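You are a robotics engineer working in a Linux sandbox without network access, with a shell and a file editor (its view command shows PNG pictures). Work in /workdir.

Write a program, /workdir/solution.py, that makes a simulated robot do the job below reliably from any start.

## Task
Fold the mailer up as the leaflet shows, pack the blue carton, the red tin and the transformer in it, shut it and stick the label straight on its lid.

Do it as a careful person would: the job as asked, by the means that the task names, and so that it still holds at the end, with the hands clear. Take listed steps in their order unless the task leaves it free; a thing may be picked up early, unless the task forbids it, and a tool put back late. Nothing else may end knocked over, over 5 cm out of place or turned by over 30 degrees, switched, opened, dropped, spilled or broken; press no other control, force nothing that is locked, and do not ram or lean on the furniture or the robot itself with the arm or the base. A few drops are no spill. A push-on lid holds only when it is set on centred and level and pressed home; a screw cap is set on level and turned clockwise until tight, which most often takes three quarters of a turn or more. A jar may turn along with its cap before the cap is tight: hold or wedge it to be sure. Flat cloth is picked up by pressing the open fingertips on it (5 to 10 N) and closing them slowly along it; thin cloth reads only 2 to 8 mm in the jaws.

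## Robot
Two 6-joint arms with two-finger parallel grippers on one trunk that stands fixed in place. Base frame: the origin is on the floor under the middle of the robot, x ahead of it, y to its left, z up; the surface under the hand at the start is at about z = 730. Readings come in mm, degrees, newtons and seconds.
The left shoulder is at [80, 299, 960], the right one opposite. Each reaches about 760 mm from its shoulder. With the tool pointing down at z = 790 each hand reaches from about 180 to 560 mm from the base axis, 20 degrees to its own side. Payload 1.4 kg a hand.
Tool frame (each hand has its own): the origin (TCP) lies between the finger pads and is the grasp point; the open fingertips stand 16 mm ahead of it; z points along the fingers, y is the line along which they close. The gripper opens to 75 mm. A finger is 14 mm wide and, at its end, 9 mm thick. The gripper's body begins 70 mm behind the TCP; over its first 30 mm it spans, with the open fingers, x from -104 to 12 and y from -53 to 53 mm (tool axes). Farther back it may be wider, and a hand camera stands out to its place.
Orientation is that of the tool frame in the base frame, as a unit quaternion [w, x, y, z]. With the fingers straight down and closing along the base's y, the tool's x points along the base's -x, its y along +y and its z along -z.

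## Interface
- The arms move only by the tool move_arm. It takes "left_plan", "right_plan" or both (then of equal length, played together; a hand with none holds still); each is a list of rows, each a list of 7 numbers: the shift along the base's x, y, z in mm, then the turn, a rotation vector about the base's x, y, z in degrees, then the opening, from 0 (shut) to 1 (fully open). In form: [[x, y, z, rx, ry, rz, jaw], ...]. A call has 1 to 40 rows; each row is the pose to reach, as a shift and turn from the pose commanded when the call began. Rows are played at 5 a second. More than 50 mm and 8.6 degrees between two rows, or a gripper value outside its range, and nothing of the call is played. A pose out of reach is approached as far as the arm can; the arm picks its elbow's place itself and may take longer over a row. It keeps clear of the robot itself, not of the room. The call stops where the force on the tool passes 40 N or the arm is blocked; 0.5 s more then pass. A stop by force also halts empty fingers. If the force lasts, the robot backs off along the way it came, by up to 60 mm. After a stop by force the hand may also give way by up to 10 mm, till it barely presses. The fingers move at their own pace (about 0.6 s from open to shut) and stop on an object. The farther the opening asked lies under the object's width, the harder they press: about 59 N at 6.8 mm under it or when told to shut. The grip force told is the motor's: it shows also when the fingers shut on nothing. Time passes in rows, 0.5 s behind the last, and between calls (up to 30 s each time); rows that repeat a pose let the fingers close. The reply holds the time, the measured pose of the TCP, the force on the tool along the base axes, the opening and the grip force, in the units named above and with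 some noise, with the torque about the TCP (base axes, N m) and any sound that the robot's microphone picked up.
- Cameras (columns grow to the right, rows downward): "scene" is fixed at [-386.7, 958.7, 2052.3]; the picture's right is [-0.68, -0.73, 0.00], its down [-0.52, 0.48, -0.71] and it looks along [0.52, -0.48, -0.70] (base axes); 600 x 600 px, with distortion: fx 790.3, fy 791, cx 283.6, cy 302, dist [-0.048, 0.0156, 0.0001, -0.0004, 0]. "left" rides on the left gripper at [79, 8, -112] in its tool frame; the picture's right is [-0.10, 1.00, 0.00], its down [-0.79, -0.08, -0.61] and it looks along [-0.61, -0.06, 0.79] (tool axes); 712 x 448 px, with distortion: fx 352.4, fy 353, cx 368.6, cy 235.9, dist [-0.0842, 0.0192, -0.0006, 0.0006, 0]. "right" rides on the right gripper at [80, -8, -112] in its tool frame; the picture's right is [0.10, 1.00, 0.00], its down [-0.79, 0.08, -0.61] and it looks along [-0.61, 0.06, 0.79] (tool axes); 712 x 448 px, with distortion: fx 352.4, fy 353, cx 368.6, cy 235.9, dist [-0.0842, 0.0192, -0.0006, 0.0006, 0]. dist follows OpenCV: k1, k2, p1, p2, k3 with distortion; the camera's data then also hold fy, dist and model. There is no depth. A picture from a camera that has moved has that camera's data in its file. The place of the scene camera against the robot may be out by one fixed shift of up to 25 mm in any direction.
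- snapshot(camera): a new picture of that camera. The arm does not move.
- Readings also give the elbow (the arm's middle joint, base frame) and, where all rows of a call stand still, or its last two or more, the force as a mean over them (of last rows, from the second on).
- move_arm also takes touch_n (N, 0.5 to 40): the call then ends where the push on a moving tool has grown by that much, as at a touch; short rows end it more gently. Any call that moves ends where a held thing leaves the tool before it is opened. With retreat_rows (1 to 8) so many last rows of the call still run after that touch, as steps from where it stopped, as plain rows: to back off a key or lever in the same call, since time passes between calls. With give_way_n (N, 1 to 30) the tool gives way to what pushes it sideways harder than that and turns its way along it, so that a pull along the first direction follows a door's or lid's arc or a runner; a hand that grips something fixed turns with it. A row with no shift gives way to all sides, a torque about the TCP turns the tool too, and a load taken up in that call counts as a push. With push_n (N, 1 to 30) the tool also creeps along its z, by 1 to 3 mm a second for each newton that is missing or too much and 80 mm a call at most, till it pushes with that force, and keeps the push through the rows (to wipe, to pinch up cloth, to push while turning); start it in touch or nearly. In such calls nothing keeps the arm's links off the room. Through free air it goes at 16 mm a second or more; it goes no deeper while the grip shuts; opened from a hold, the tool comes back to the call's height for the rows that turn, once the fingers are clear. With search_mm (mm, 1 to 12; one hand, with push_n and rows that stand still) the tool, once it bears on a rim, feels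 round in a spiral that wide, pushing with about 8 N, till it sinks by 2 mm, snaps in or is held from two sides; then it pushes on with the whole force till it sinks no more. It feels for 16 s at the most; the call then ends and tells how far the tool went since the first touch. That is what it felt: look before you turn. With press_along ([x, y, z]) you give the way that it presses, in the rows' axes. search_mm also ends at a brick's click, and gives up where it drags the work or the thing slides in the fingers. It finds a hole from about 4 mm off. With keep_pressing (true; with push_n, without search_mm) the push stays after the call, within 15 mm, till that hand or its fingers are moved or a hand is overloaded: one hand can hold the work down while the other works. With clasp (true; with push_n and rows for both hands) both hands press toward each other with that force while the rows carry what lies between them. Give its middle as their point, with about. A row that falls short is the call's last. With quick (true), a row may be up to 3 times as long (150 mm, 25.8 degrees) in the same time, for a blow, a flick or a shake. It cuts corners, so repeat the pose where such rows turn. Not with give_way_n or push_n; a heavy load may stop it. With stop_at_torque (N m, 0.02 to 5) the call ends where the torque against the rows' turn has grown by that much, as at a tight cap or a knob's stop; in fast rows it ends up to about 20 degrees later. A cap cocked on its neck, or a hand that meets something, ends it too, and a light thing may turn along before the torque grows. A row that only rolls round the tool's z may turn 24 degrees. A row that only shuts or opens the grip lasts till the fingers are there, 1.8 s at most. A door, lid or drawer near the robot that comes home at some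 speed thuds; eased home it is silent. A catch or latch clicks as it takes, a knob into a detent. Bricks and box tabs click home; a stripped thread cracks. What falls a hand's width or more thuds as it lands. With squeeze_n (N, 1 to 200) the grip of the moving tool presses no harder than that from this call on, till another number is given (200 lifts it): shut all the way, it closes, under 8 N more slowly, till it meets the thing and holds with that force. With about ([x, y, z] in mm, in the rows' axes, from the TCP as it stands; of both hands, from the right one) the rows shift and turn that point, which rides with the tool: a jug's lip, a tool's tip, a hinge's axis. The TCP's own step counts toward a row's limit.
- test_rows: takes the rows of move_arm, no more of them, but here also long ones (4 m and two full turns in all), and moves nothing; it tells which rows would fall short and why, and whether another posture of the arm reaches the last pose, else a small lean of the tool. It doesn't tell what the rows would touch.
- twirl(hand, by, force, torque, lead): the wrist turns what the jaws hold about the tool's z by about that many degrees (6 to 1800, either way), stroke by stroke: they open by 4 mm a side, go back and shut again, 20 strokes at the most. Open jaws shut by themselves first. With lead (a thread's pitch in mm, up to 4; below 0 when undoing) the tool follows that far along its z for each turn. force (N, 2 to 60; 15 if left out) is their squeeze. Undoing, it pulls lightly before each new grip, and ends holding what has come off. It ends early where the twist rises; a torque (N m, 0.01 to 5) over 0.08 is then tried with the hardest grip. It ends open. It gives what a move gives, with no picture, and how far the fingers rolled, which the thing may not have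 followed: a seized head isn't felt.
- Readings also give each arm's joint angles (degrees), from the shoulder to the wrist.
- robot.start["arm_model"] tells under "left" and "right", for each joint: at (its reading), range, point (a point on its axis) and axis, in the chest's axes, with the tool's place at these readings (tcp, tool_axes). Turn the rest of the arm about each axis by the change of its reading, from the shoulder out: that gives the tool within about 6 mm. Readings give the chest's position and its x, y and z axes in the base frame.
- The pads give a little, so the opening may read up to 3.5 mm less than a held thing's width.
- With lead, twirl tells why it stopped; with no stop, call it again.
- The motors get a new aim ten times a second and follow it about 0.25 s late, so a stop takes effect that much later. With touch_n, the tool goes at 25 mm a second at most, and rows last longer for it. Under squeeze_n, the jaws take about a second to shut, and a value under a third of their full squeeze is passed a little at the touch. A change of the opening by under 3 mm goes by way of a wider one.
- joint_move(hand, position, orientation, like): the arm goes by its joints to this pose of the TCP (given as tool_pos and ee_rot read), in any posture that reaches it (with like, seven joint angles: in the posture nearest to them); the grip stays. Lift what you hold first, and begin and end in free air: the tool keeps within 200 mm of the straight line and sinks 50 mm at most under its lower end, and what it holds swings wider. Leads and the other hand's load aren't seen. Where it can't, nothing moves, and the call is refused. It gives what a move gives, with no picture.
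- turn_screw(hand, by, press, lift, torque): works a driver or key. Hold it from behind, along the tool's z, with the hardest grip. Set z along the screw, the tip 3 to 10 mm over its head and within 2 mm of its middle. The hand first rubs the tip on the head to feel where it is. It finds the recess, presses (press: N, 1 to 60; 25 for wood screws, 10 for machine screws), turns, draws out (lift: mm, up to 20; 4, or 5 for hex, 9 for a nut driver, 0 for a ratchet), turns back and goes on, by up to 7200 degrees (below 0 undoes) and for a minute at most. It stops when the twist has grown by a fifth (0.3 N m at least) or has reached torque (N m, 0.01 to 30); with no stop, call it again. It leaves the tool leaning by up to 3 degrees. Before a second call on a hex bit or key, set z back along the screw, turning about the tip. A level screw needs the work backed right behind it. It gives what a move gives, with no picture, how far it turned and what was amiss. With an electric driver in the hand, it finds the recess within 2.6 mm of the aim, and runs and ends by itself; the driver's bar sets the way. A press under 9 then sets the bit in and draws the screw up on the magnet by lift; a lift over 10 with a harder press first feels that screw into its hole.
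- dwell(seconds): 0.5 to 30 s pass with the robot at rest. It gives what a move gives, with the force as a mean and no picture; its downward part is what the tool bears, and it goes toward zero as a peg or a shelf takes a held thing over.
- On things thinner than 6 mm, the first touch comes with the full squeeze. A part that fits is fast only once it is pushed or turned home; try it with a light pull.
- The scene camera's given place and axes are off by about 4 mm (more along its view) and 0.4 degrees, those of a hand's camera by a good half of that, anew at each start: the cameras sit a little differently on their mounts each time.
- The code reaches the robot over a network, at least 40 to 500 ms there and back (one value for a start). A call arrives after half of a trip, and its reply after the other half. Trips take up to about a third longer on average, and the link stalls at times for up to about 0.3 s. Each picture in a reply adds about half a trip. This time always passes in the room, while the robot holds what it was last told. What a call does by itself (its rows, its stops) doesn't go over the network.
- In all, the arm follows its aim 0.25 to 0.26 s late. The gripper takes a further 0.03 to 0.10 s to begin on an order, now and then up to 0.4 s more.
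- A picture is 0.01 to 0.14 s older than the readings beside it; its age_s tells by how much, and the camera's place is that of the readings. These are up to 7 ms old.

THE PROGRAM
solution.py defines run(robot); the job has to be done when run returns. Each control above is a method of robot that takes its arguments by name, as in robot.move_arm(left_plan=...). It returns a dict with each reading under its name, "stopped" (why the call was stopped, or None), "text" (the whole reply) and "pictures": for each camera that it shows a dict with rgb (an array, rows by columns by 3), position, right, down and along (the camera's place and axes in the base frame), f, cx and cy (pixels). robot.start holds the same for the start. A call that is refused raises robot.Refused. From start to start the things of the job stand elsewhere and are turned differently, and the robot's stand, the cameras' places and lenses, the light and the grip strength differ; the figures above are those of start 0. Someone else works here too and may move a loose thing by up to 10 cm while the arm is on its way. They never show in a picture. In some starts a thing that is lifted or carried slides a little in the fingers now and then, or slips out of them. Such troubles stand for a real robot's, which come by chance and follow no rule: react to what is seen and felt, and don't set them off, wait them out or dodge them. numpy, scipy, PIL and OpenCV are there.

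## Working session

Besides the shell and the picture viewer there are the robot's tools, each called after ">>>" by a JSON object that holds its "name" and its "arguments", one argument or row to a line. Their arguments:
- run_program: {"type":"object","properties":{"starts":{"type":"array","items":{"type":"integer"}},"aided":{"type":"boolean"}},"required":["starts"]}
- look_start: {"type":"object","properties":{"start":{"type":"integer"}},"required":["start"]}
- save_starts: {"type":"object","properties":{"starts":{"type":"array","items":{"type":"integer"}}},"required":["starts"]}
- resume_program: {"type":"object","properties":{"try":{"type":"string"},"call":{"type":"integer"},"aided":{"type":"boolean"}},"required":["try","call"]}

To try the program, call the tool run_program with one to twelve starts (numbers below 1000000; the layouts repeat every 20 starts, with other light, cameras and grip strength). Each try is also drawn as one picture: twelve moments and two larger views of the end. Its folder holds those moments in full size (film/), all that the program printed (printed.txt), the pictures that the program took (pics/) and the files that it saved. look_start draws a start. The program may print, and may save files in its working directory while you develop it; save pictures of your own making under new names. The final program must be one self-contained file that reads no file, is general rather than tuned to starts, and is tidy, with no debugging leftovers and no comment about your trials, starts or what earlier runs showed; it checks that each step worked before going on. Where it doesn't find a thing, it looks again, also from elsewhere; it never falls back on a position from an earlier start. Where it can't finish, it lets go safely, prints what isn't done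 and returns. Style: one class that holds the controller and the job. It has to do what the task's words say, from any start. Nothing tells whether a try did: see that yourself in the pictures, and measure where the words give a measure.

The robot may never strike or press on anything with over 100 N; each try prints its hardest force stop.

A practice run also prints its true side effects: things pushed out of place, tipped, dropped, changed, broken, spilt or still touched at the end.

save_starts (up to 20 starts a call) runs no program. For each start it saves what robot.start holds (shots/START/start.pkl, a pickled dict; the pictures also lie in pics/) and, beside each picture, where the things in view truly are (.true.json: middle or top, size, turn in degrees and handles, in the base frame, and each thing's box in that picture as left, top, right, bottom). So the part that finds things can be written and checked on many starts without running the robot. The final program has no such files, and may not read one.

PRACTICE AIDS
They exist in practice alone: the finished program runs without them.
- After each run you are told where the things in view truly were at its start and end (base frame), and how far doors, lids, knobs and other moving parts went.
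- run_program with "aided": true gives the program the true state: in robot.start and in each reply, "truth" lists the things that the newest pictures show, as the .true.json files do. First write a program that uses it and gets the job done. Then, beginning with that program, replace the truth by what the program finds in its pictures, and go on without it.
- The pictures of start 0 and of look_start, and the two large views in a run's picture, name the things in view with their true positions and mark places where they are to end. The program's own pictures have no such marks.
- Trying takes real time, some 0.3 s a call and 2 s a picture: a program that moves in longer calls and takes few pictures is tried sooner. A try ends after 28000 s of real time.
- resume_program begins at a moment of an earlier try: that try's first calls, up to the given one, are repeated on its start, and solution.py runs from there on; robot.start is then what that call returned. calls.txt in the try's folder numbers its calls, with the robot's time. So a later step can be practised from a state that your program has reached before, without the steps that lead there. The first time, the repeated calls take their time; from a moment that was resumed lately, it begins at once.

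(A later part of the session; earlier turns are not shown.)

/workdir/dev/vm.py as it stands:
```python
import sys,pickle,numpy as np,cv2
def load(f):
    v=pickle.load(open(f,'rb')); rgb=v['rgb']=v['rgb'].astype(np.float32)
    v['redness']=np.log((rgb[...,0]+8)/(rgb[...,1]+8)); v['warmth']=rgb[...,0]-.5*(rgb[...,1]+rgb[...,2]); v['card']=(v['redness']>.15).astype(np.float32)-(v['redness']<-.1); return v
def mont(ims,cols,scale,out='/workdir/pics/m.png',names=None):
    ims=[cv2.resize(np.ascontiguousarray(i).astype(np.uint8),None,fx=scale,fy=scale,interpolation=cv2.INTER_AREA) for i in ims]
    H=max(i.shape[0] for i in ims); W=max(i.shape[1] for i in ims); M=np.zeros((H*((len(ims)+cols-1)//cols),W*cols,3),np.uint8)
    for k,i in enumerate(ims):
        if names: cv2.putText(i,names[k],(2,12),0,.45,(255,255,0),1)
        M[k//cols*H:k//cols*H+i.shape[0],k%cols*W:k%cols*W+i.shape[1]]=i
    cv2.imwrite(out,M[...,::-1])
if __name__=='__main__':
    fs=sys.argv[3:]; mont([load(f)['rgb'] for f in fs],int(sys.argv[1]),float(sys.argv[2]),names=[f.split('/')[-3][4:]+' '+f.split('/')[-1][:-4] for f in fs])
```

```bash
cd /workdir; cat src/e_pack.py; cat dev/wrap.py; ls runs/095_start9 runs/095_start9/views; cat /tmp/t6.py
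```

```text
    # ---- the goods

    def fit_good(self, name, views, near, known=False):
        """A good's pose from views of it near a place, or from a pose that is about right; None where they disagree."""
        good = GOODS[name]
        if known:
            pose, quality = self.fit_thing(views, good.parts, near, (4, 4, 3, 5, 5, 5))
        else:
            yaws = range(0, 360, 30) if len(good.parts) > 1 else [0]
            pose, quality = self.fit_thing(views, good.parts, np.r_[near[:2], BOARD_Z + 12, 0, 0, 0], (8, 8, 3, 12, 5, 5), yaws)
        return pose if quality > 0.3 else None

    def find_good(self, name):
        """Looks for a good where it was last seen, then all over the left side of the board and in the mailer."""
        colour, z = GOODS[name].parts[0].colour, BOARD_Z + 14
        places = [self.goods.pop(name)[:3]] if name in self.goods else []
        places += [self.placed([x, y, 14], self.home) for x, y in ((170, 260), (270, 160), (30, 290), (280, 340), (-60, 170))]
        for place in places + [self.placed([0, 0, 14])] + places:
            for _ in range(3):
                view = self.peek("left", place, (260, 300, 340))
                aimed, place = place, self.spot(view, colour, z, place, 260)
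                if place is None or np.linalg.norm(place - aimed) < 35:
                    break
            pose = None if place is None else self.fit_good(name, [view], place)
            if pose is not None:
                self.goods[name] = pose
                return
        raise self.Failed(f"the {name} was not found")

    def grasps(self, name):
        """The ways to grip a good, the plainest first. Skewed or rolled jaws straighten it as they close."""
        good, pose, found = GOODS[name], self.goods[name], []
        square = len(good.parts) > 1
        for turn, skew, roll, pitch in product(range(0, 360, 90 if square else 15), (0, 10, -10, 20, -20)[:5 if square else 1],
                                               (0, 9, -9), range(good.pitches[0] % 6 + 6, 76, 6)):
            heading, width = (pose[3] + turn + skew + 180) % 360 - 180, 2 * good.half_size[turn % 180 == 0]
            if abs(heading) < 125:
                awkward = abs(heading) / 10 + abs(pitch - np.clip(pitch, *good.pitches)) + 1.5 * abs(skew) + 3 * abs(roll)
                frame = self.attitude(pose) @ self.turn(z=turn + skew) @ self.turn(x=roll)
                found.append((awkward, Grasp(frame, pitch, width, min(WIDE, width + 17 + abs(skew) / 2), 1 + abs(roll) / 4)))
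        return [grasp for _, grasp in sorted(found, key=lambda pair: pair[0])]

    def pick(self, name):
        """Grips a good and lifts it; returns the tool's pitch on it and where it sits in the hand, or None."""
        good, boxes = GOODS[name], self.obstacles(but=name)

        def over(grasp, up):
            middle, rot = self.goods[name][:3], grasp.frame @ self.tilt(-grasp.pitch, 0, 0)
            away = np.interp(up, [20, 55], [0, 0.6]) * max(0, middle[1] - self.home[1] - 285)
            return Waypoint(middle + grasp.frame @ [-good.offset, 0, grasp.height] - rot @ GRIP + [0, -away, up], rot, grasp.jaw)

        def choose():
            room, grasp = self.best(self.grasps(name), lambda g: min(self.room("left", over(g, up), boxes) for up in (0, 20, 45, 80)))
            self.check(room > -6, f"the {name} lies out of the hand's reach")
            return grasp

        self.travel("left", over(choose(), 80), hold=1)
        pose = self.fit_good(name, [self.look("left")], self.goods[name], known=True)
        if pose is None or np.linalg.norm(pose[:3] - self.goods[name][:3]) > 12:
            return None
        self.goods[name] = pose
        grasp = choose()
        self.travel("left", over(grasp, 80))
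        lag = self.settle("left", over(grasp, 45), tolerance=1.5, tries=2)
        low = self.moved(over(grasp, 0), lag)
        self.go("left", [self.moved(over(grasp, 20), lag), low], step=10, hold=1)
        if self.pose("left")[0][2] - over(grasp, 0).pos[2] < 6:
            self.go("left", [low._replace(jaw=0)], hold=5, squeeze_n=30)
        pos, rot = self.pose("left")
        if abs(self.width("left") + 1 - grasp.width) > 5:
            self.go("left", [low, low] + [over(grasp, up) for up in (20, 45, 80)], squeeze_n=200)
            return None
        self.go("left", [over(grasp, up)._replace(jaw=0) for up in (20, 45, 80)], step=20)
        return grasp.pitch, (pose[:3] - pos) @ rot * [1, 0, 1]

    def stow(self, name, pitch, held):
        """Sets a good down in its place in the mailer, or beside it for a new grip where this one does not suit."""
        good, width = GOODS[name], self.width("left")
        (x, y), tool, rest = good.slot, np.clip(pitch, *good.pitches), CARD
        if abs(pitch - tool) > 13:
            others = [self.local(pose[:3])[:2] for other, pose in self.goods.items() if other != name]
            x, y = max(((20, 225), (120, 240), (20, 300)), key=lambda spot: min(110, *np.linalg.norm(np.subtract(others, spot), axis=1)))
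            tool, rest = np.clip(pitch, 15, 47), 0
        rest += good.half_size[2] + 0.5 + 0.6 * good.half_size[0] * abs(self.sin(pitch - tool))

        def put(ahead, z, jaw=0.0):
            return self.at([x + ahead, y, z], self.tilt(-tool, 0, 0), jaw, held)

        self.travel("left", put(-4, 108), holding=name)
        if self.width("left") < width - 6 or width < 20:
            return
        lag = self.settle("left", put(-3, 80), tolerance=1.5, tries=2)
        self.go("left", [self.moved(put(*place), lag) for place in ((-3, 45), (-2, rest + 6))], step=15)
        self.go("left", [self.moved(put(0, rest), lag)], step=3, hold=1)
        self.go("left", [self.moved(put(*place, width + 7), lag) for place in ((0, rest), (0, rest), (0, rest), (-3, 35), (-4, 108))],
                squeeze_n=200)
        self.goods[name] = np.r_[self.placed([x, y, rest]), self.box[2], 0, 0]

    def stowed(self, name):
        """Whether a good lies flat in its place, clear of where the lid's flap and wings go."""
        good, pose = GOODS[name], self.goods[name]
        corners = self.local(np.vstack([part.corners for part in good.parts]) @ self.attitude(pose).T + pose[:3])
        return (np.linalg.norm(self.local(pose[:3])[:2] - good.slot) < 14 and corners[:, 0].min() > -54
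                and np.abs(corners[:, 1]).max() < 76 and corners[:, 2].max() < 34)

    def pack(self, name):
        for _ in range(6):
            if not self.stowed(name):
                grip = self.pick(name)
                if grip:
                    self.stow(name, *grip)
                self.find_good(name)
        self.check(self.stowed(name), f"the {name} could not be packed")

    def pack_goods(self):
        self.go("right", [self.parked("right")])
        middle = self.placed([170, 260, 14], self.home)
        view = self.peek("left", middle, (340,))
        spots = {name: self.spot(view, good.parts[0].colour, middle[2], middle, 260) for name, good in GOODS.items()}
        self.goods = {name: np.r_[spot, 0, 0, 0] for name, spot in spots.items() if spot is not None}
        for name in reversed(GOODS):
            self.find_good(name)
        for name in GOODS:
            self.pack(name)
        self.travel("left", self.lookout("left"))
        self.locate(("lid", "flap"))

    # ---- the label

    def find_label(self):
        """The label's pose on its feeder, and the view that shows it."""
        for x, y in ((170, -275), (120, -220), (200, -320), (170, -275)):
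            place = self.placed([x, y, 75], self.home)
            view = self.peek("right", place, (220, 260))
            place = self.spot(view, "white", place[2], place, 110)
            if place is not None:
                pose, quality = self.fit_thing([view], LABEL, np.r_[place, self.home[2], 0, 0], (4, 4, 0.3, 4, 0, 0))
                if quality > 0.5:
                    return pose, view
        raise self.Failed("the label was not found")

    def take_label(self):
        """Pinches the label's overhanging end and peels it off."""
        def grip(ahead, up, jaw=0.0):
            turn = self.turn(z=pose[3])
            rot = turn @ self.tilt(-60, 0, 90)
            return Waypoint(pose[:3] + turn @ [ahead - 45, 0, up] - TIP * rot[:, 2], rot, jaw)

        pose, view = self.find_label()
        self.go("right", [grip(-50, 100, 30), grip(-35, 45, 30)], hold=1)
        self.look("right")
        self.go("right", [grip(-25, 12, 30)])
        lag = self.settle("right", grip(11, 0, 30))
        self.go("right", [self.moved(grip(11, 0, jaw), lag) for jaw in (15, 0)], hold=4)
        self.go("right", [grip(9, 10), grip(4, 25), grip(-5, 50), grip(-20, 80)], step=8)

    def lay_label(self):
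        """Sets the label's far end on the lid and bends the rest down after it."""
        def grip(x, z, jaw=0.0):
            return self.at([x, LABEL_AT[1], z], self.tilt(-50, 0, 90), jaw)

        along, path = (np.arange(50) + 0.5) / 50, []
        for slope, loose in ((46, 79), (36, 79), (26, 79), (16, 79), (8, 79), (0, 79), (0, 50), (0, 35)):
            bend = slope + (40 - slope) * along ** 2
            path.append((LABEL_AT[0] - 34 + loose * (1 - self.cos(bend).mean()), 61.5 + loose * self.sin(bend).mean()))
        self.go("right", [grip(-20, 160)], hold=1)
        self.look("left"), self.look("right")
        lag = self.settle("right", grip(path[0][0], path[0][1] + 6))
        x, z = path[-1]
        self.go("right", [self.moved(grip(*p), lag) for p in path], step=5, hold=1)
        self.go("right", [self.moved(grip(x, z + 2, 7.5), lag), self.moved(grip(x, z + 5, 15), lag)], hold=2)
        self.go("right", [grip(x - 8, z + 5, 15), grip(x - 20, z + 8, 15), grip(x - 22, z + 30, 15)], step=5)
        self.go("right", [grip(-40, 140, 15), self.lookout("right")])

    def rub_label(self):
        """Rubs the label down in strokes along it, from its middle line outward."""
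        def tip(x, y, z, force=0.0):
            return self.at([LABEL_AT[0] + x, LABEL_AT[1] + y, z], self.tilt(-10, 0, 0), 0, (7, 0, TIP), (0, 0, -force))

        self.reach("left", [tip(38, 0, 130)])
        for y in (0, 14, -14, 28, -28):
            self.go("left", [tip(38, y, 72), tip(38, y, 63), tip(38, y, 59.5, 5)], hold=1)
            self.go("left", [tip(-42, y, 59.5, 5), tip(-42, y, 72)], step=14)
        self.go("left", [tip(-20, 0, 130)])

    def stick_label(self):
        self.take_label()
        self.lay_label()
        self.look("left"), self.look("right")
        self.rub_label()
        self.locate()

    # ---- the job

    def steps(self):
        return [("finding the mailer", self.calibrate), ("the front wall", self.raise_front), ("the back wall", self.raise_back),
                ("the right ears", self.fold_right_ears), ("the right wall", self.fold_right_side),
                ("the left wall", self.fold_left_side), ("packing the goods", self.pack_goods),
                ("the lid's wings", self.fold_wings), ("the tuck flap", self.crease_flap),
                ("shutting the lid", self.shut_lid), ("the label", self.stick_label)]

    def withdraw(self):
        """Lets go and takes both hands up and away."""
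        for hand in HANDS:
            for path in ([self.here(hand, max(30, self.width(hand)))] * 3,
                         [self.moved(self.here(hand, max(30, self.width(hand))), [0, 0, 60], back=50)], [self.parked(hand)]):
                try:
                    self.go(hand, path, squeeze_n=200)
                except (self.Failed, self.robot.Refused):
                    pass

    def work(self):
        steps = self.steps()
        for k, (name, step) in enumerate(steps):
            try:
                step()
            except (self.Failed, self.robot.Refused) as reason:
                print(f"Stopped: {reason}. Not done: {', '.join(name for name, _ in steps[k:])}.")
                self.withdraw()
                return
        self.both(lambda hand: [self.parked(hand)])
        print("The mailer is folded, packed, shut and labelled.")


def run(robot):
    Packer(robot).work()

# ======== development wrapper
import pickle, os, sys, time, traceback
np.set_printoptions(precision=1, suppress=True, linewidth=170)
SHORT = {'front wall':'F','back wall':'B','lid':'lid','tuck flap':'flap','left lid wing':'wL','right lid wing':'wR',
 'left front ear':'eFL','right front ear':'eFR','left back ear':'eBL','right back ear':'eBR',
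 'left outer wall':'oL','left wall top':'tL','left inner wall':'iL','right outer wall':'oR','right wall top':'tR','right inner wall':'iR'}
SHORT = {'mailer '+k:v for k,v in SHORT.items()}
class Count:
    def __init__(s, r): s.r = r; s.n = 0; s.start = r.start; s.Refused = r.Refused; s.T={}; s.now={}; s.note(r.start)
    def note(s,r):
        s.now={t['name']:t for t in r.get('truth',[])}; s.T.update(s.now)
    def __getattr__(s, k):
        f = getattr(s.r, k)
        def g(**kw):
            s.n += 1
            r = f(**kw); s.note(r)
            if k != 'snapshot':
                extra = [l for l in r['text'].split('\n') if l and not l.startswith(('clock', 'left_', 'right_', 'chest', 'left joints', 'right joints', 'stops so far')) and 'stops so far' not in l]
                if extra: log('   ! #%d' % s.n, ' | '.join(extra).replace('hand out of reach, approached as far as the arm can','SHORT').replace('; the commanded pose is now the measured one','')[:220])
            return r
        return g
LOG=[None]
def log(*a):
    if LOG[0] is None: LOG[0]=open('log.txt','w')
    print(*a,file=LOG[0],flush=True)
def caller():
    f=sys._getframe(2)
    while f.f_code.co_name in('go','both','reach','move','settle','<lambda>','wait','look','<listcomp>','travel','peek'): f=f.f_back
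    return '%s:%d'%(f.f_code.co_name,f.f_lineno-f.f_code.co_firstlineno)
class Dev(Packer):
    def __init__(s,robot,path=None):
        c=Count(robot)
        if path: c.start={**c.start,'pictures':{h:{'rgb':np.ones((9,9,3))+np.arange(9)[:,None,None]} for h in HANDS}}
        super().__init__(c); s.seen={}; s.offs=np.zeros(3); s.lastm=None; s.k=0
        if path:
            s.__dict__.update(pickle.load(open(path,'rb'))); s.robot.n=s.ncalls; s.robot.T={**s.T,**s.robot.T}
            s.goal={h:g and Waypoint(*g) for h,g in s.goal.items()}
    def save(s):
        s.wait(.5); s.ncalls=s.robot.n; s.T=s.robot.T
        D={k:v for k,v in s.__dict__.items() if k not in('robot','state','marks')}; D['goal']={h:g and tuple(g) for h,g in s.goal.items()}
        pickle.dump(D,open('step%d.pkl'%s.k,'wb'))
    def true_box(s):
        m=s.robot.T.get('mailer'); return np.array([*m['centre'][:2],m['yaw']+90.])+s.offs if m else None
    def status(s,tag,hands=()):
        T=s.robot.now; t='#%d %s'%(s.robot.n,tag)
        if 'mailer' in T:
            m=(*np.array(T['mailer']['centre']).astype(int).tolist(),T['mailer']['yaw']+90,T['mailer']['tilt'])
            if m!=s.lastm: t+=' M(%d,%d,%d) y%g t%g'%m
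            s.lastm=m
        for k,v in SHORT.items():
            if k in T and abs(T[k]['now']-s.seen.get(v,0))>=.9: s.seen[v]=T[k]['now']; t+=' %s=%.3g'%(v,T[k]['now'])
        for k in (*GOODS,'label'):
            if k in T:
                c=(*np.array(T[k]['centre']).astype(int).tolist(),T[k]['yaw'],T[k]['tilt'])
                if k in s.seen and np.abs(np.subtract(c,s.seen[k])).max()>1: t+=' %s(%d,%d,%d y%d t%d)'%(k[:4],*c)
                s.seen[k]=c
        for h in hands:
            g=s.goal[h]; p,R=s.pose(h); e=(g.pos+16*g.rot[:,2]-p-16*R[:,2])@s.turn(z=s.box[2]) if g else np.zeros(3)
            t+=' %s e(%.0f,%.0f,%.0f) F(%.0f,%.0f,%.0f) w%.1f'%(h[0],*e,*s.state[h+'_wrist_force'],s.width(h))
        log(t)
    def move(s,paths,**o):
        c=caller()
        try: super().move(paths,**o)
        finally:
            if c[:5]!='study': s.status(c,paths)
    def wait(s,seconds):
        c=caller(); super().wait(seconds)
        if seconds>.5: s.status(c)
    def look(s,cam):
        c=caller(); v=super().look(cam)
        if c[:5]!='study' or getattr(s,'keep_all',0):
            D={k:x for k,x in v.items() if k not in('redness','warmth','card','blue','red','yellow','grey','white')}; D['rgb']=np.clip(v['rgb'],0,255).astype(np.uint8)
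            D.update(truth=s.robot.now,T=dict(s.robot.T),box=s.box,folds=dict(s.folds),offs=s.offs,caller=c,home=s.home)
            os.makedirs('views',exist_ok=True); pickle.dump(D,open('views/%03d_%s.pkl'%(s.robot.n,cam),'wb'))
            s.status('look '+cam)
        return v
    def fit_arms(s,views):
        r=super().fit_arms(views)
        if len(views)>12: log('  fit',len(views),r,s.error['left'][18:],s.error['right'][18:])
        return r
    def calibrate(s):
        super().calibrate(); t=s.true_box()
        if t is not None: s.offs=s.box-t; log('  calibrated',s.box,'offs',s.offs)
    def fit_mailer(s,views,box,loose):
        b,f,n=super().fit_mailer(views,box,loose); t=s.true_box()
        log('  located',b,'err',None if t is None else b-t,'n',n,' '.join('%s %.0f'%(k,f[k]) for k in loose))
        return b,f,n
    def support(s,views,folds,rather_than):
        v=super().support(views,folds,rather_than); log('  support %.2f against'%v,rather_than); return v
    def fit_thing(s,views,parts,pose,*a,**k):
        x,q=super().fit_thing(views,parts,pose,*a,**k); name=next((n for n,g in GOODS.items() if g.parts is parts),'label'); t=s.robot.T.get(name)
        log('  fit',name[:4],s.local(x[:3]),x[3:],'q %.2f'%q,*(('err',x[:3]-t['centre']-[*s.offs[:2],0],'%.0f'%((x[3]-t['yaw']+45)%90-45)) if t else ()))
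        return x,q
    def best(s,ch,f,enough=4.):
        ch=list(ch); r,c=Packer.best(ch,f,enough); who=sys._getframe(1).f_code.co_name; i=[x is c for x in ch].index(True)
        if who=='choose': log('  grasp h%d p%d%s r%.0f #%d'%(np.degrees(np.arctan2(c[0][1,0],c[0][0,0])),c[1],' roll'*(c[4]>1),r,i))
        elif r<enough or who=='travel' and i>0: log('  %s #%d r%.0f'%(who,i,r))
        return r,c
    def work(s,last=99):
        steps=s.steps()
        while s.k<min(last,len(steps)):
            log('== step',s.k,steps[s.k][0],'call',s.robot.n,'clock %.0f'%s.state['clock'],'real %.0f'%(time.time()-T0))
            steps[s.k][1](); s.k+=1; s.save()
        if s.k==len(steps): s.both(lambda h:[s.parked(h)]); log('DONE clock',s.state['clock'])
T0=time.time()
def run(robot):
    try: main(robot)
    except Exception as e:
        log('FAILED',repr(e),' < '.join('%s:%d'%(f.name,f.lineno) for f in traceback.extract_tb(e.__traceback__)[::-1][:6]))
        if not isinstance(e,Packer.Failed): log(traceback.format_exc()[-600:])
        for c in('scene',*HANDS): robot.snapshot(camera=c)
    log('real %.0f s'%(time.time()-T0))
runs/095_start9:
calls.txt
film
film.png
log.txt
pics
printed.txt
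solution.py
step7.pkl
step8.pkl
step9.pkl
views

runs/095_start9/views:
187_left.pkl
188_right.pkl
191_left.pkl
193_left.pkl
195_left.pkl
197_left.pkl
199_left.pkl
212_left.pkl
214_left.pkl
228_left.pkl
230_left.pkl
244_left.pkl
247_left.pkl
248_right.pkl
260_left.pkl
261_right.pkl
272_left.pkl
273_right.pkl
289_left.pkl
290_right.pkl
import sys,glob; sys.path.insert(0,'/workdir/dev')
from dry import *
import vm,cv2
d=Dry(9); V=[vm.load('/workdir/runs/095_start9/views/%s.pkl'%k) for k in('287_left','288_right')]
d.box=np.array([358.8,62.2,1]); d.folds=dict(V[0]['folds'],front=86); ims=[]
for l in (86,84,82,78,70): print(l,Packer.support(d,V,{'lid':90},{'lid':l}))
for v in V:
    im=np.ascontiguousarray(v['rgb'].astype(np.uint8))
    for l,c in((90,(255,0,0)),(82,(0,255,255))):
        m=d.silhouette(v,d.box,{**d.folds,'lid':l}); im[(m>0)&(cv2.erode(m,np.ones((3,3),np.uint8))==0)]=c
    ims.append(im)
ims+=[vm.load('/workdir/runs/095_start9/views/%s.pkl'%k)['rgb'] for k in('228_left','244_left')]
vm.mont(ims,2,1)
```

```bash
cd /workdir; sed -i "s/('287_left','288_right')/('289_left','290_right')/; s/('228_left','244_left')/('230_left','244_left')/" /tmp/t6.py; python3 /tmp/t6.py; cat runs/095_start9/log.txt | cut -c1-200
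```

```text
86 0.0
84 0.40828402366863903
82 0.7198879551820728
78 0.875
70 0.9516908212560387
#186 locate:3 M(350,60,742) y2 t0 tR=92.5 iR=86.8 l e(-1,-1,1) F(1,-0,-1) w74.7 r e(-1,1,0) F(-1,-0,0) w74.5
#187 look left
#188 look right
  located [355.4  59.5   2.2] err [ 0.4 -0.1  0.6] n 384 
== step 6 packing the goods call 188 clock 475 real 9
#189 pack_goods:1 B=85.9 r e(-0,-1,0) F(2,-1,1) w74.5
#190 pack_goods:3 l e(-0,0,0) F(-4,-0,-1) w74.7
#191 look left
#192 find_good:7 l e(-0,-3,0) F(-4,-1,-1) w74.7
#193 look left
  fit tran [212.6 302.8   8.7] [-1.8  5.7  4.5] q 0.62 err [ 6.3  1.5 -2.3] 1
#194 find_good:7 l e(0,-2,1) F(3,1,-0) w74.7
#195 look left
  fit red  [ 32.6 268.    6.5] [12.3  0.2  2.4] q 0.72 err [ 2.8 -0.  -3.5] -27
#196 find_good:7 l e(-2,-1,1) F(-4,0,-1) w74.7
#197 look left
  fit blue [208.9 234.4   9.2] [91.2  1.  -4.5] q 0.70 err [ 5.2 -0.9 -1.8] 0
  grasp h1 p36 r4 #0
#198 pick:14 l e(1,0,3) F(3,1,-0) w74.7
#199 look left
  fit blue [206.2 234.1  14.5] [ 89.2  -1.4 -11.7] q 0.72 err [ 2.5 -1.3  3.5] -2
  grasp h0 p36 r5 #0
#200 pick:20 l e(0,-0,2) F(4,-1,-1) w74.7
#201 pick:21 l e(-0,1,-1) F(0,-0,1) w74.7
#202 pick:23 l e(1,0,1) F(-0,0,1) w74.7
#203 pick:25 l e(0,1,-0) F(-2,0,2) w54.8
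#204 pick:30 blue(545,302,828 y91 t0) l e(-0,-0,3) F(-1,-1,-3) w54.8
  travel #3 r13
#205 stow:13 blue(365,95,846 y93 t12) l e(1,-1,1) F(-1,2,-1) w54.8
#206 stow:16 blue(365,96,818 y94 t12) l e(3,-1,1) F(-1,-0,1) w54.8
#207 stow:16 blue(367,95,819 y94 t12) l e(2,-1,1) F(-2,2,0) w54.8
#208 stow:17 blue(371,95,761 y94 t12) l e(-0,-1,-1) F(-1,0,3) w54.8
#209 stow:18 blue(377,93,758 y94 t7) l e(-4,1,-3) F(-4,0,7) w54.5
#210 stow:19 M(345,64,742) y-1 t0 blue(373,96,755 y91 t0) l e(-2,-1,3) F(1,1,-2) w61.6
#211 find_good:7 l e(-1,-0,0) F(-3,1,-1) w74.7
#212 look left
  fit blue [29.2 34.7  9.3] [91.8  0.9 -5.7] q 0.72 err [ 5.3 -0.3 -4.7] 1
  grasp h-2 p41 r5 #0
#213 pick:14 l e(-1,-1,1) F(-0,-0,-0) w66.6
#214 look left
  fit red  [ 32.7 268.2   5.1] [ 6.2 -1.9  1.1] q 0.52 err [ 2.9  0.2 -4.9] -33
  grasp h51 p35 r4 #40
#215 pick:20 l e(-1,1,0) F(-3,0,-0) w66.6
#216 pick:21 l e(0,0,0) F(-1,0,1) w66.6
#217 pick:23 l e(1,-1,-1) F(-3,-1,9) w66.6
#218 pick:25 l e(2,-2,-1) F(-2,-1,6) w48.3
#219 pick:30 red (370,329,829 y-141 t0) l e(0,0,1) F(-0,0,-2) w48.3
  travel #3 r6
#220 stow:13 red (371,25,853 y170 t8) l e(2,-0,1) F(-2,4,-1) w48.3
#221 stow:16 red (372,25,826 y170 t8) l e(1,-1,0) F(-0,0,1) w48.3
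#222 stow:16 red (372,25,824 y170 t8) l e(2,-2,2) F(-0,0,-0) w48.3
#223 stow:16 l e(2,-1,2) F(-1,1,-0) w48.3
#224 stow:17 M(345,64,745) y-1 t2 blue(373,95,759 y91 t2) red (375,21,773 y170 t8) l e(1,1,-4) F(-4,2,9) w48.3
#225 stow:18 M(346,62,758) y-1 t10 tR=93.7 blue(374,91,776 y91 t10) red (377,11,769 y169 t8) l e(1,10,-6) F(-7,2,16) w48.2
#226 stow:19 M(346,59,742) y0 t0 tR=92.8 blue(374,97,755 y88 t0) red (378,17,754 y170 t0) l e(-0,0,3) F(-1,1,-1) w55.2
#227 find_good:7 l e(-0,-0,-0) F(-3,2,-1) w75.1
#228 look left
  fit red  [ 30.9 -43.8   8.1] [ 5.2 -1.8  6.6] q 0.35 err [ 4.9  0.4 -4.9] 15
  grasp h-1 p14 r6 #0
  travel #2 r28
#229 pick:14 l e(-1,1,-2) F(0,-0,1) w50.8
#230 look left
  fit tran [211.1 303.   10.5] [ -4.3  -1.7 -10.6] q 0.68 err [ 4.8  1.7 -0.5] -1
  grasp h-4 p14 r10 #0
#231 pick:20 l e(-0,0,1) F(4,0,-0) w50.8
#232 pick:21 l e(0,-1,-1) F(-1,-1,1) w50.8
#233 pick:21 l e(0,-1,-1) F(-3,-0,1) w50.8
#234 pick:23 l e(-0,0,-0) F(-3,-1,2) w50.8
#235 pick:25 l e(-1,0,1) F(0,-0,0) w33.5
#236 pick:30 tran(541,360,830 y177 t1) l e(3,-0,3) F(0,-1,-3) w33.5
  travel #3 r11
#237 stow:13 tran(317,30,851 y-177 t11) l e(0,-1,0) F(-2,2,-1) w33.5
#238 stow:16 tran(317,30,825 y-177 t11) l e(1,-2,-1) F(1,-0,-1) w33.5
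#239 stow:16 tran(318,29,823 y-177 t11) l e(2,-2,-1) F(-2,2,-2) w33.5
#240 stow:17 tran(321,27,764 y-177 t11) l e(0,0,-2) F(-0,0,0) w33.5
#241 stow:18 tran(322,27,759 y-177 t11) l e(1,-1,-2) F(-3,3,6) w33.5
#242 stow:19 tran(321,27,755 y-177 t0) l e(-1,-0,2) F(1,-1,-1) w40.6
  travel #1 r9
#243 find_good:7 l e(-2,1,1) F(-2,2,1) w74.9
#244 look left
  fit tran [-29.9 -35.8   8. ] [ 3.3  0.7 -2. ] q 0.69 err [ 0.9 -4.  -6. ] 0
#245 pack_goods:10 l e(-1,0,2) F(-2,-1,-1) w74.9
#246 locate:3 l e(-2,0,1) F(-1,0,-0) w74.9 r e(1,1,-0) F(-2,-1,0) w74.5
#247 look left
#248 look right
  located [350.9  59.3  -0.4] err [-0.1  0.7  0. ] n 380 lid -1 flap 0
== step 7 the lid's wings call 249 clock 602 real 191
#250 fold_wings:20 l e(-1,-0,1) F(-0,0,1) w44.8 r e(1,-0,1) F(2,1,1) w45.0
#251 fold_wings:21 M(348,60,742) y-1 t0 lid=4.8 wL=0.3 wR=-0.9 blue(376,97,755 y87 t0) red (380,18,754 y169 t0) tran(323,28,755 y-178 t0) l e(1,1,2) F(0,0,2) w1.8 r e(1,0,2) F(-3,0,2) w2.1
#252 fold_wings:23 M(348,60,744) y-1 t2 lid=2.9 wL=83.4 wR=82 blue(375,97,757 y87 t2) red (380,18,757 y169 t2) tran(323,28,756 y-178 t2) l e(3,-0,1) F(-2,3,0) w1.8 r e(2,0,1) F(-2,-3,-1) w2.1
#253 fold_wings:24 M(348,60,742) y0 t0 wL=43.8 wR=42.9 blue(375,98,755 y88 t0) red (380,19,754 y170 t0) tran(323,28,755 y-177 t0) l e(-1,-1,-0) F(1,-0,-2) w22.3 r e(-0,-1,-0) F(1,1,-0) w22.8
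#254 fold_wings:25 lid=1.3 wL=50.8 wR=48.5 l e(1,-1,-0) F(2,0,0) w42.3 r e(2,-0,-2) F(-4,-2,2) w42.1
#255 fold_wings:26 M(347,61,742) y0 t0 lid=3.5 wL=120 wR=113 l e(0,4,-2) F(0,3,2) w42.3 r e(1,-4,-4) F(-2,-3,-0) w42.1
#256 fold_wings:27 M(346,62,742) y-1 t0 flap=1.3 wL=159 wR=156 l e(0,2,-1) F(2,1,1) w16.7 r e(2,-1,-1) F(-2,-4,1) w16.5
#257 fold_wings:28
#258 fold_wings:29 M(347,62,742) y-1 t0 wL=90 wR=88.2 l e(-0,-0,2) F(-3,-1,-0) w70.0 r e(-0,0,2) F(0,1,-2) w69.6
#259 locate:3 l e(-2,1,0) F(-0,-0,-0) w75.1 r e(-1,-1,1) F(0,0,-1) w74.5
#260 look left
#261 look right
  located [351.4  62.3  -0.9] err [-0.7  0.7  0.4] n 367 lid -2 flap 0
  support 0.62 against {'left wing': 45}
  support 0.72 against {'right wing': 45}
== step 8 the tuck flap call 262 clock 631 real 244
#263 crease_flap:11 B=85 lid=1.1 r e(0,-1,-2) F(-0,-1,1) w44.2
#264 crease_flap:12 lid=0.1 flap=3.9 r e(1,-1,-0) F(-1,-0,1) w1.9
#265 crease_flap:14 M(349,62,742) y0 t0 flap=76.3 red (380,20,754 y171 t0) r e(3,-1,4) F(-1,-1,2) w1.9
#266 crease_flap:15 lid=2.3 flap=74.6 r e(2,0,6) F(-0,0,5) w60.7
#267 crease_flap:16 lid=1.3 flap=99.2 r e(-3,-1,-6) F(-1,1,4) w60.8
#268 crease_flap:20 flap=107 r e(-1,-0,-3) F(-1,1,5) w60.8
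#269 crease_flap:21 lid=2.7 flap=110
#270 crease_flap:22 lid=1.4 flap=62.6 r e(-2,-0,-2) F(2,2,-1) w60.1
#271 locate:3 l e(-0,1,0) F(0,0,0) w75.1 r e(-0,-0,-0) F(-1,0,-1) w75.2
#272 look left
#273 look right
  located [353.6  62.5  -0. ] err [-0.4  0.9  0.4] n 367 lid -1 flap 68
== step 9 shutting the lid call 274 clock 654 real 290
#275 shut_lid:20 r e(1,-1,-3) F(-0,-0,1) w64.1
#276 shut_lid:21 lid=10 flap=96.4 r e(-2,1,2) F(1,0,4) w64.2
#277 shut_lid:23 M(349,62,743) y0 t0 B=86.8 flap=112 r e(1,0,2) F(-0,0,-0) w32.5
   ! #278 stopped in row 6 (right hand): the held thing left the tool
#279 shut_lid:24 M(349,62,742) y0 t0 B=91.3 lid=61.2 flap=108 r e(4,-0,4) F(-1,-1,5) w32.4
   ! #280 stopped in row 5 (right hand): the held thing left the tool
#281 shut_lid:25 M(354,62,742) y1 t0 lid=73 flap=106 blue(379,101,755 y89 t0) red (385,21,754 y172 t0) tran(328,29,755 y-175 t0) r e(1,1,2) F(-2,-0,3) w32.0
#282 shut_lid:26 lid=74.8 flap=98.7 r e(-3,2,2) F(0,1,-0) w60.3
#283 shut_lid:27 lid=91 flap=88.5 r e(-3,4,5) F(-1,1,8) w62.3
#284 shut_lid:28
#285 shut_lid:29 r e(-2,1,2) F(2,1,-2) w62.3
#286 locate:3 l e(1,0,0) F(-0,-0,1) w75.1 r e(0,2,0) F(-1,-0,-1) w75.0
#289 look left
#290 look right
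  located [358.8  62.2   1. ] err [-0.3  0.7  0.4] n 472 front 86 lid 85
FAILED Failed('the lid did not stay shut') check:868 < shut_lid:1308 < work:1639 < main:1650 < run:1643
real 352 s
```

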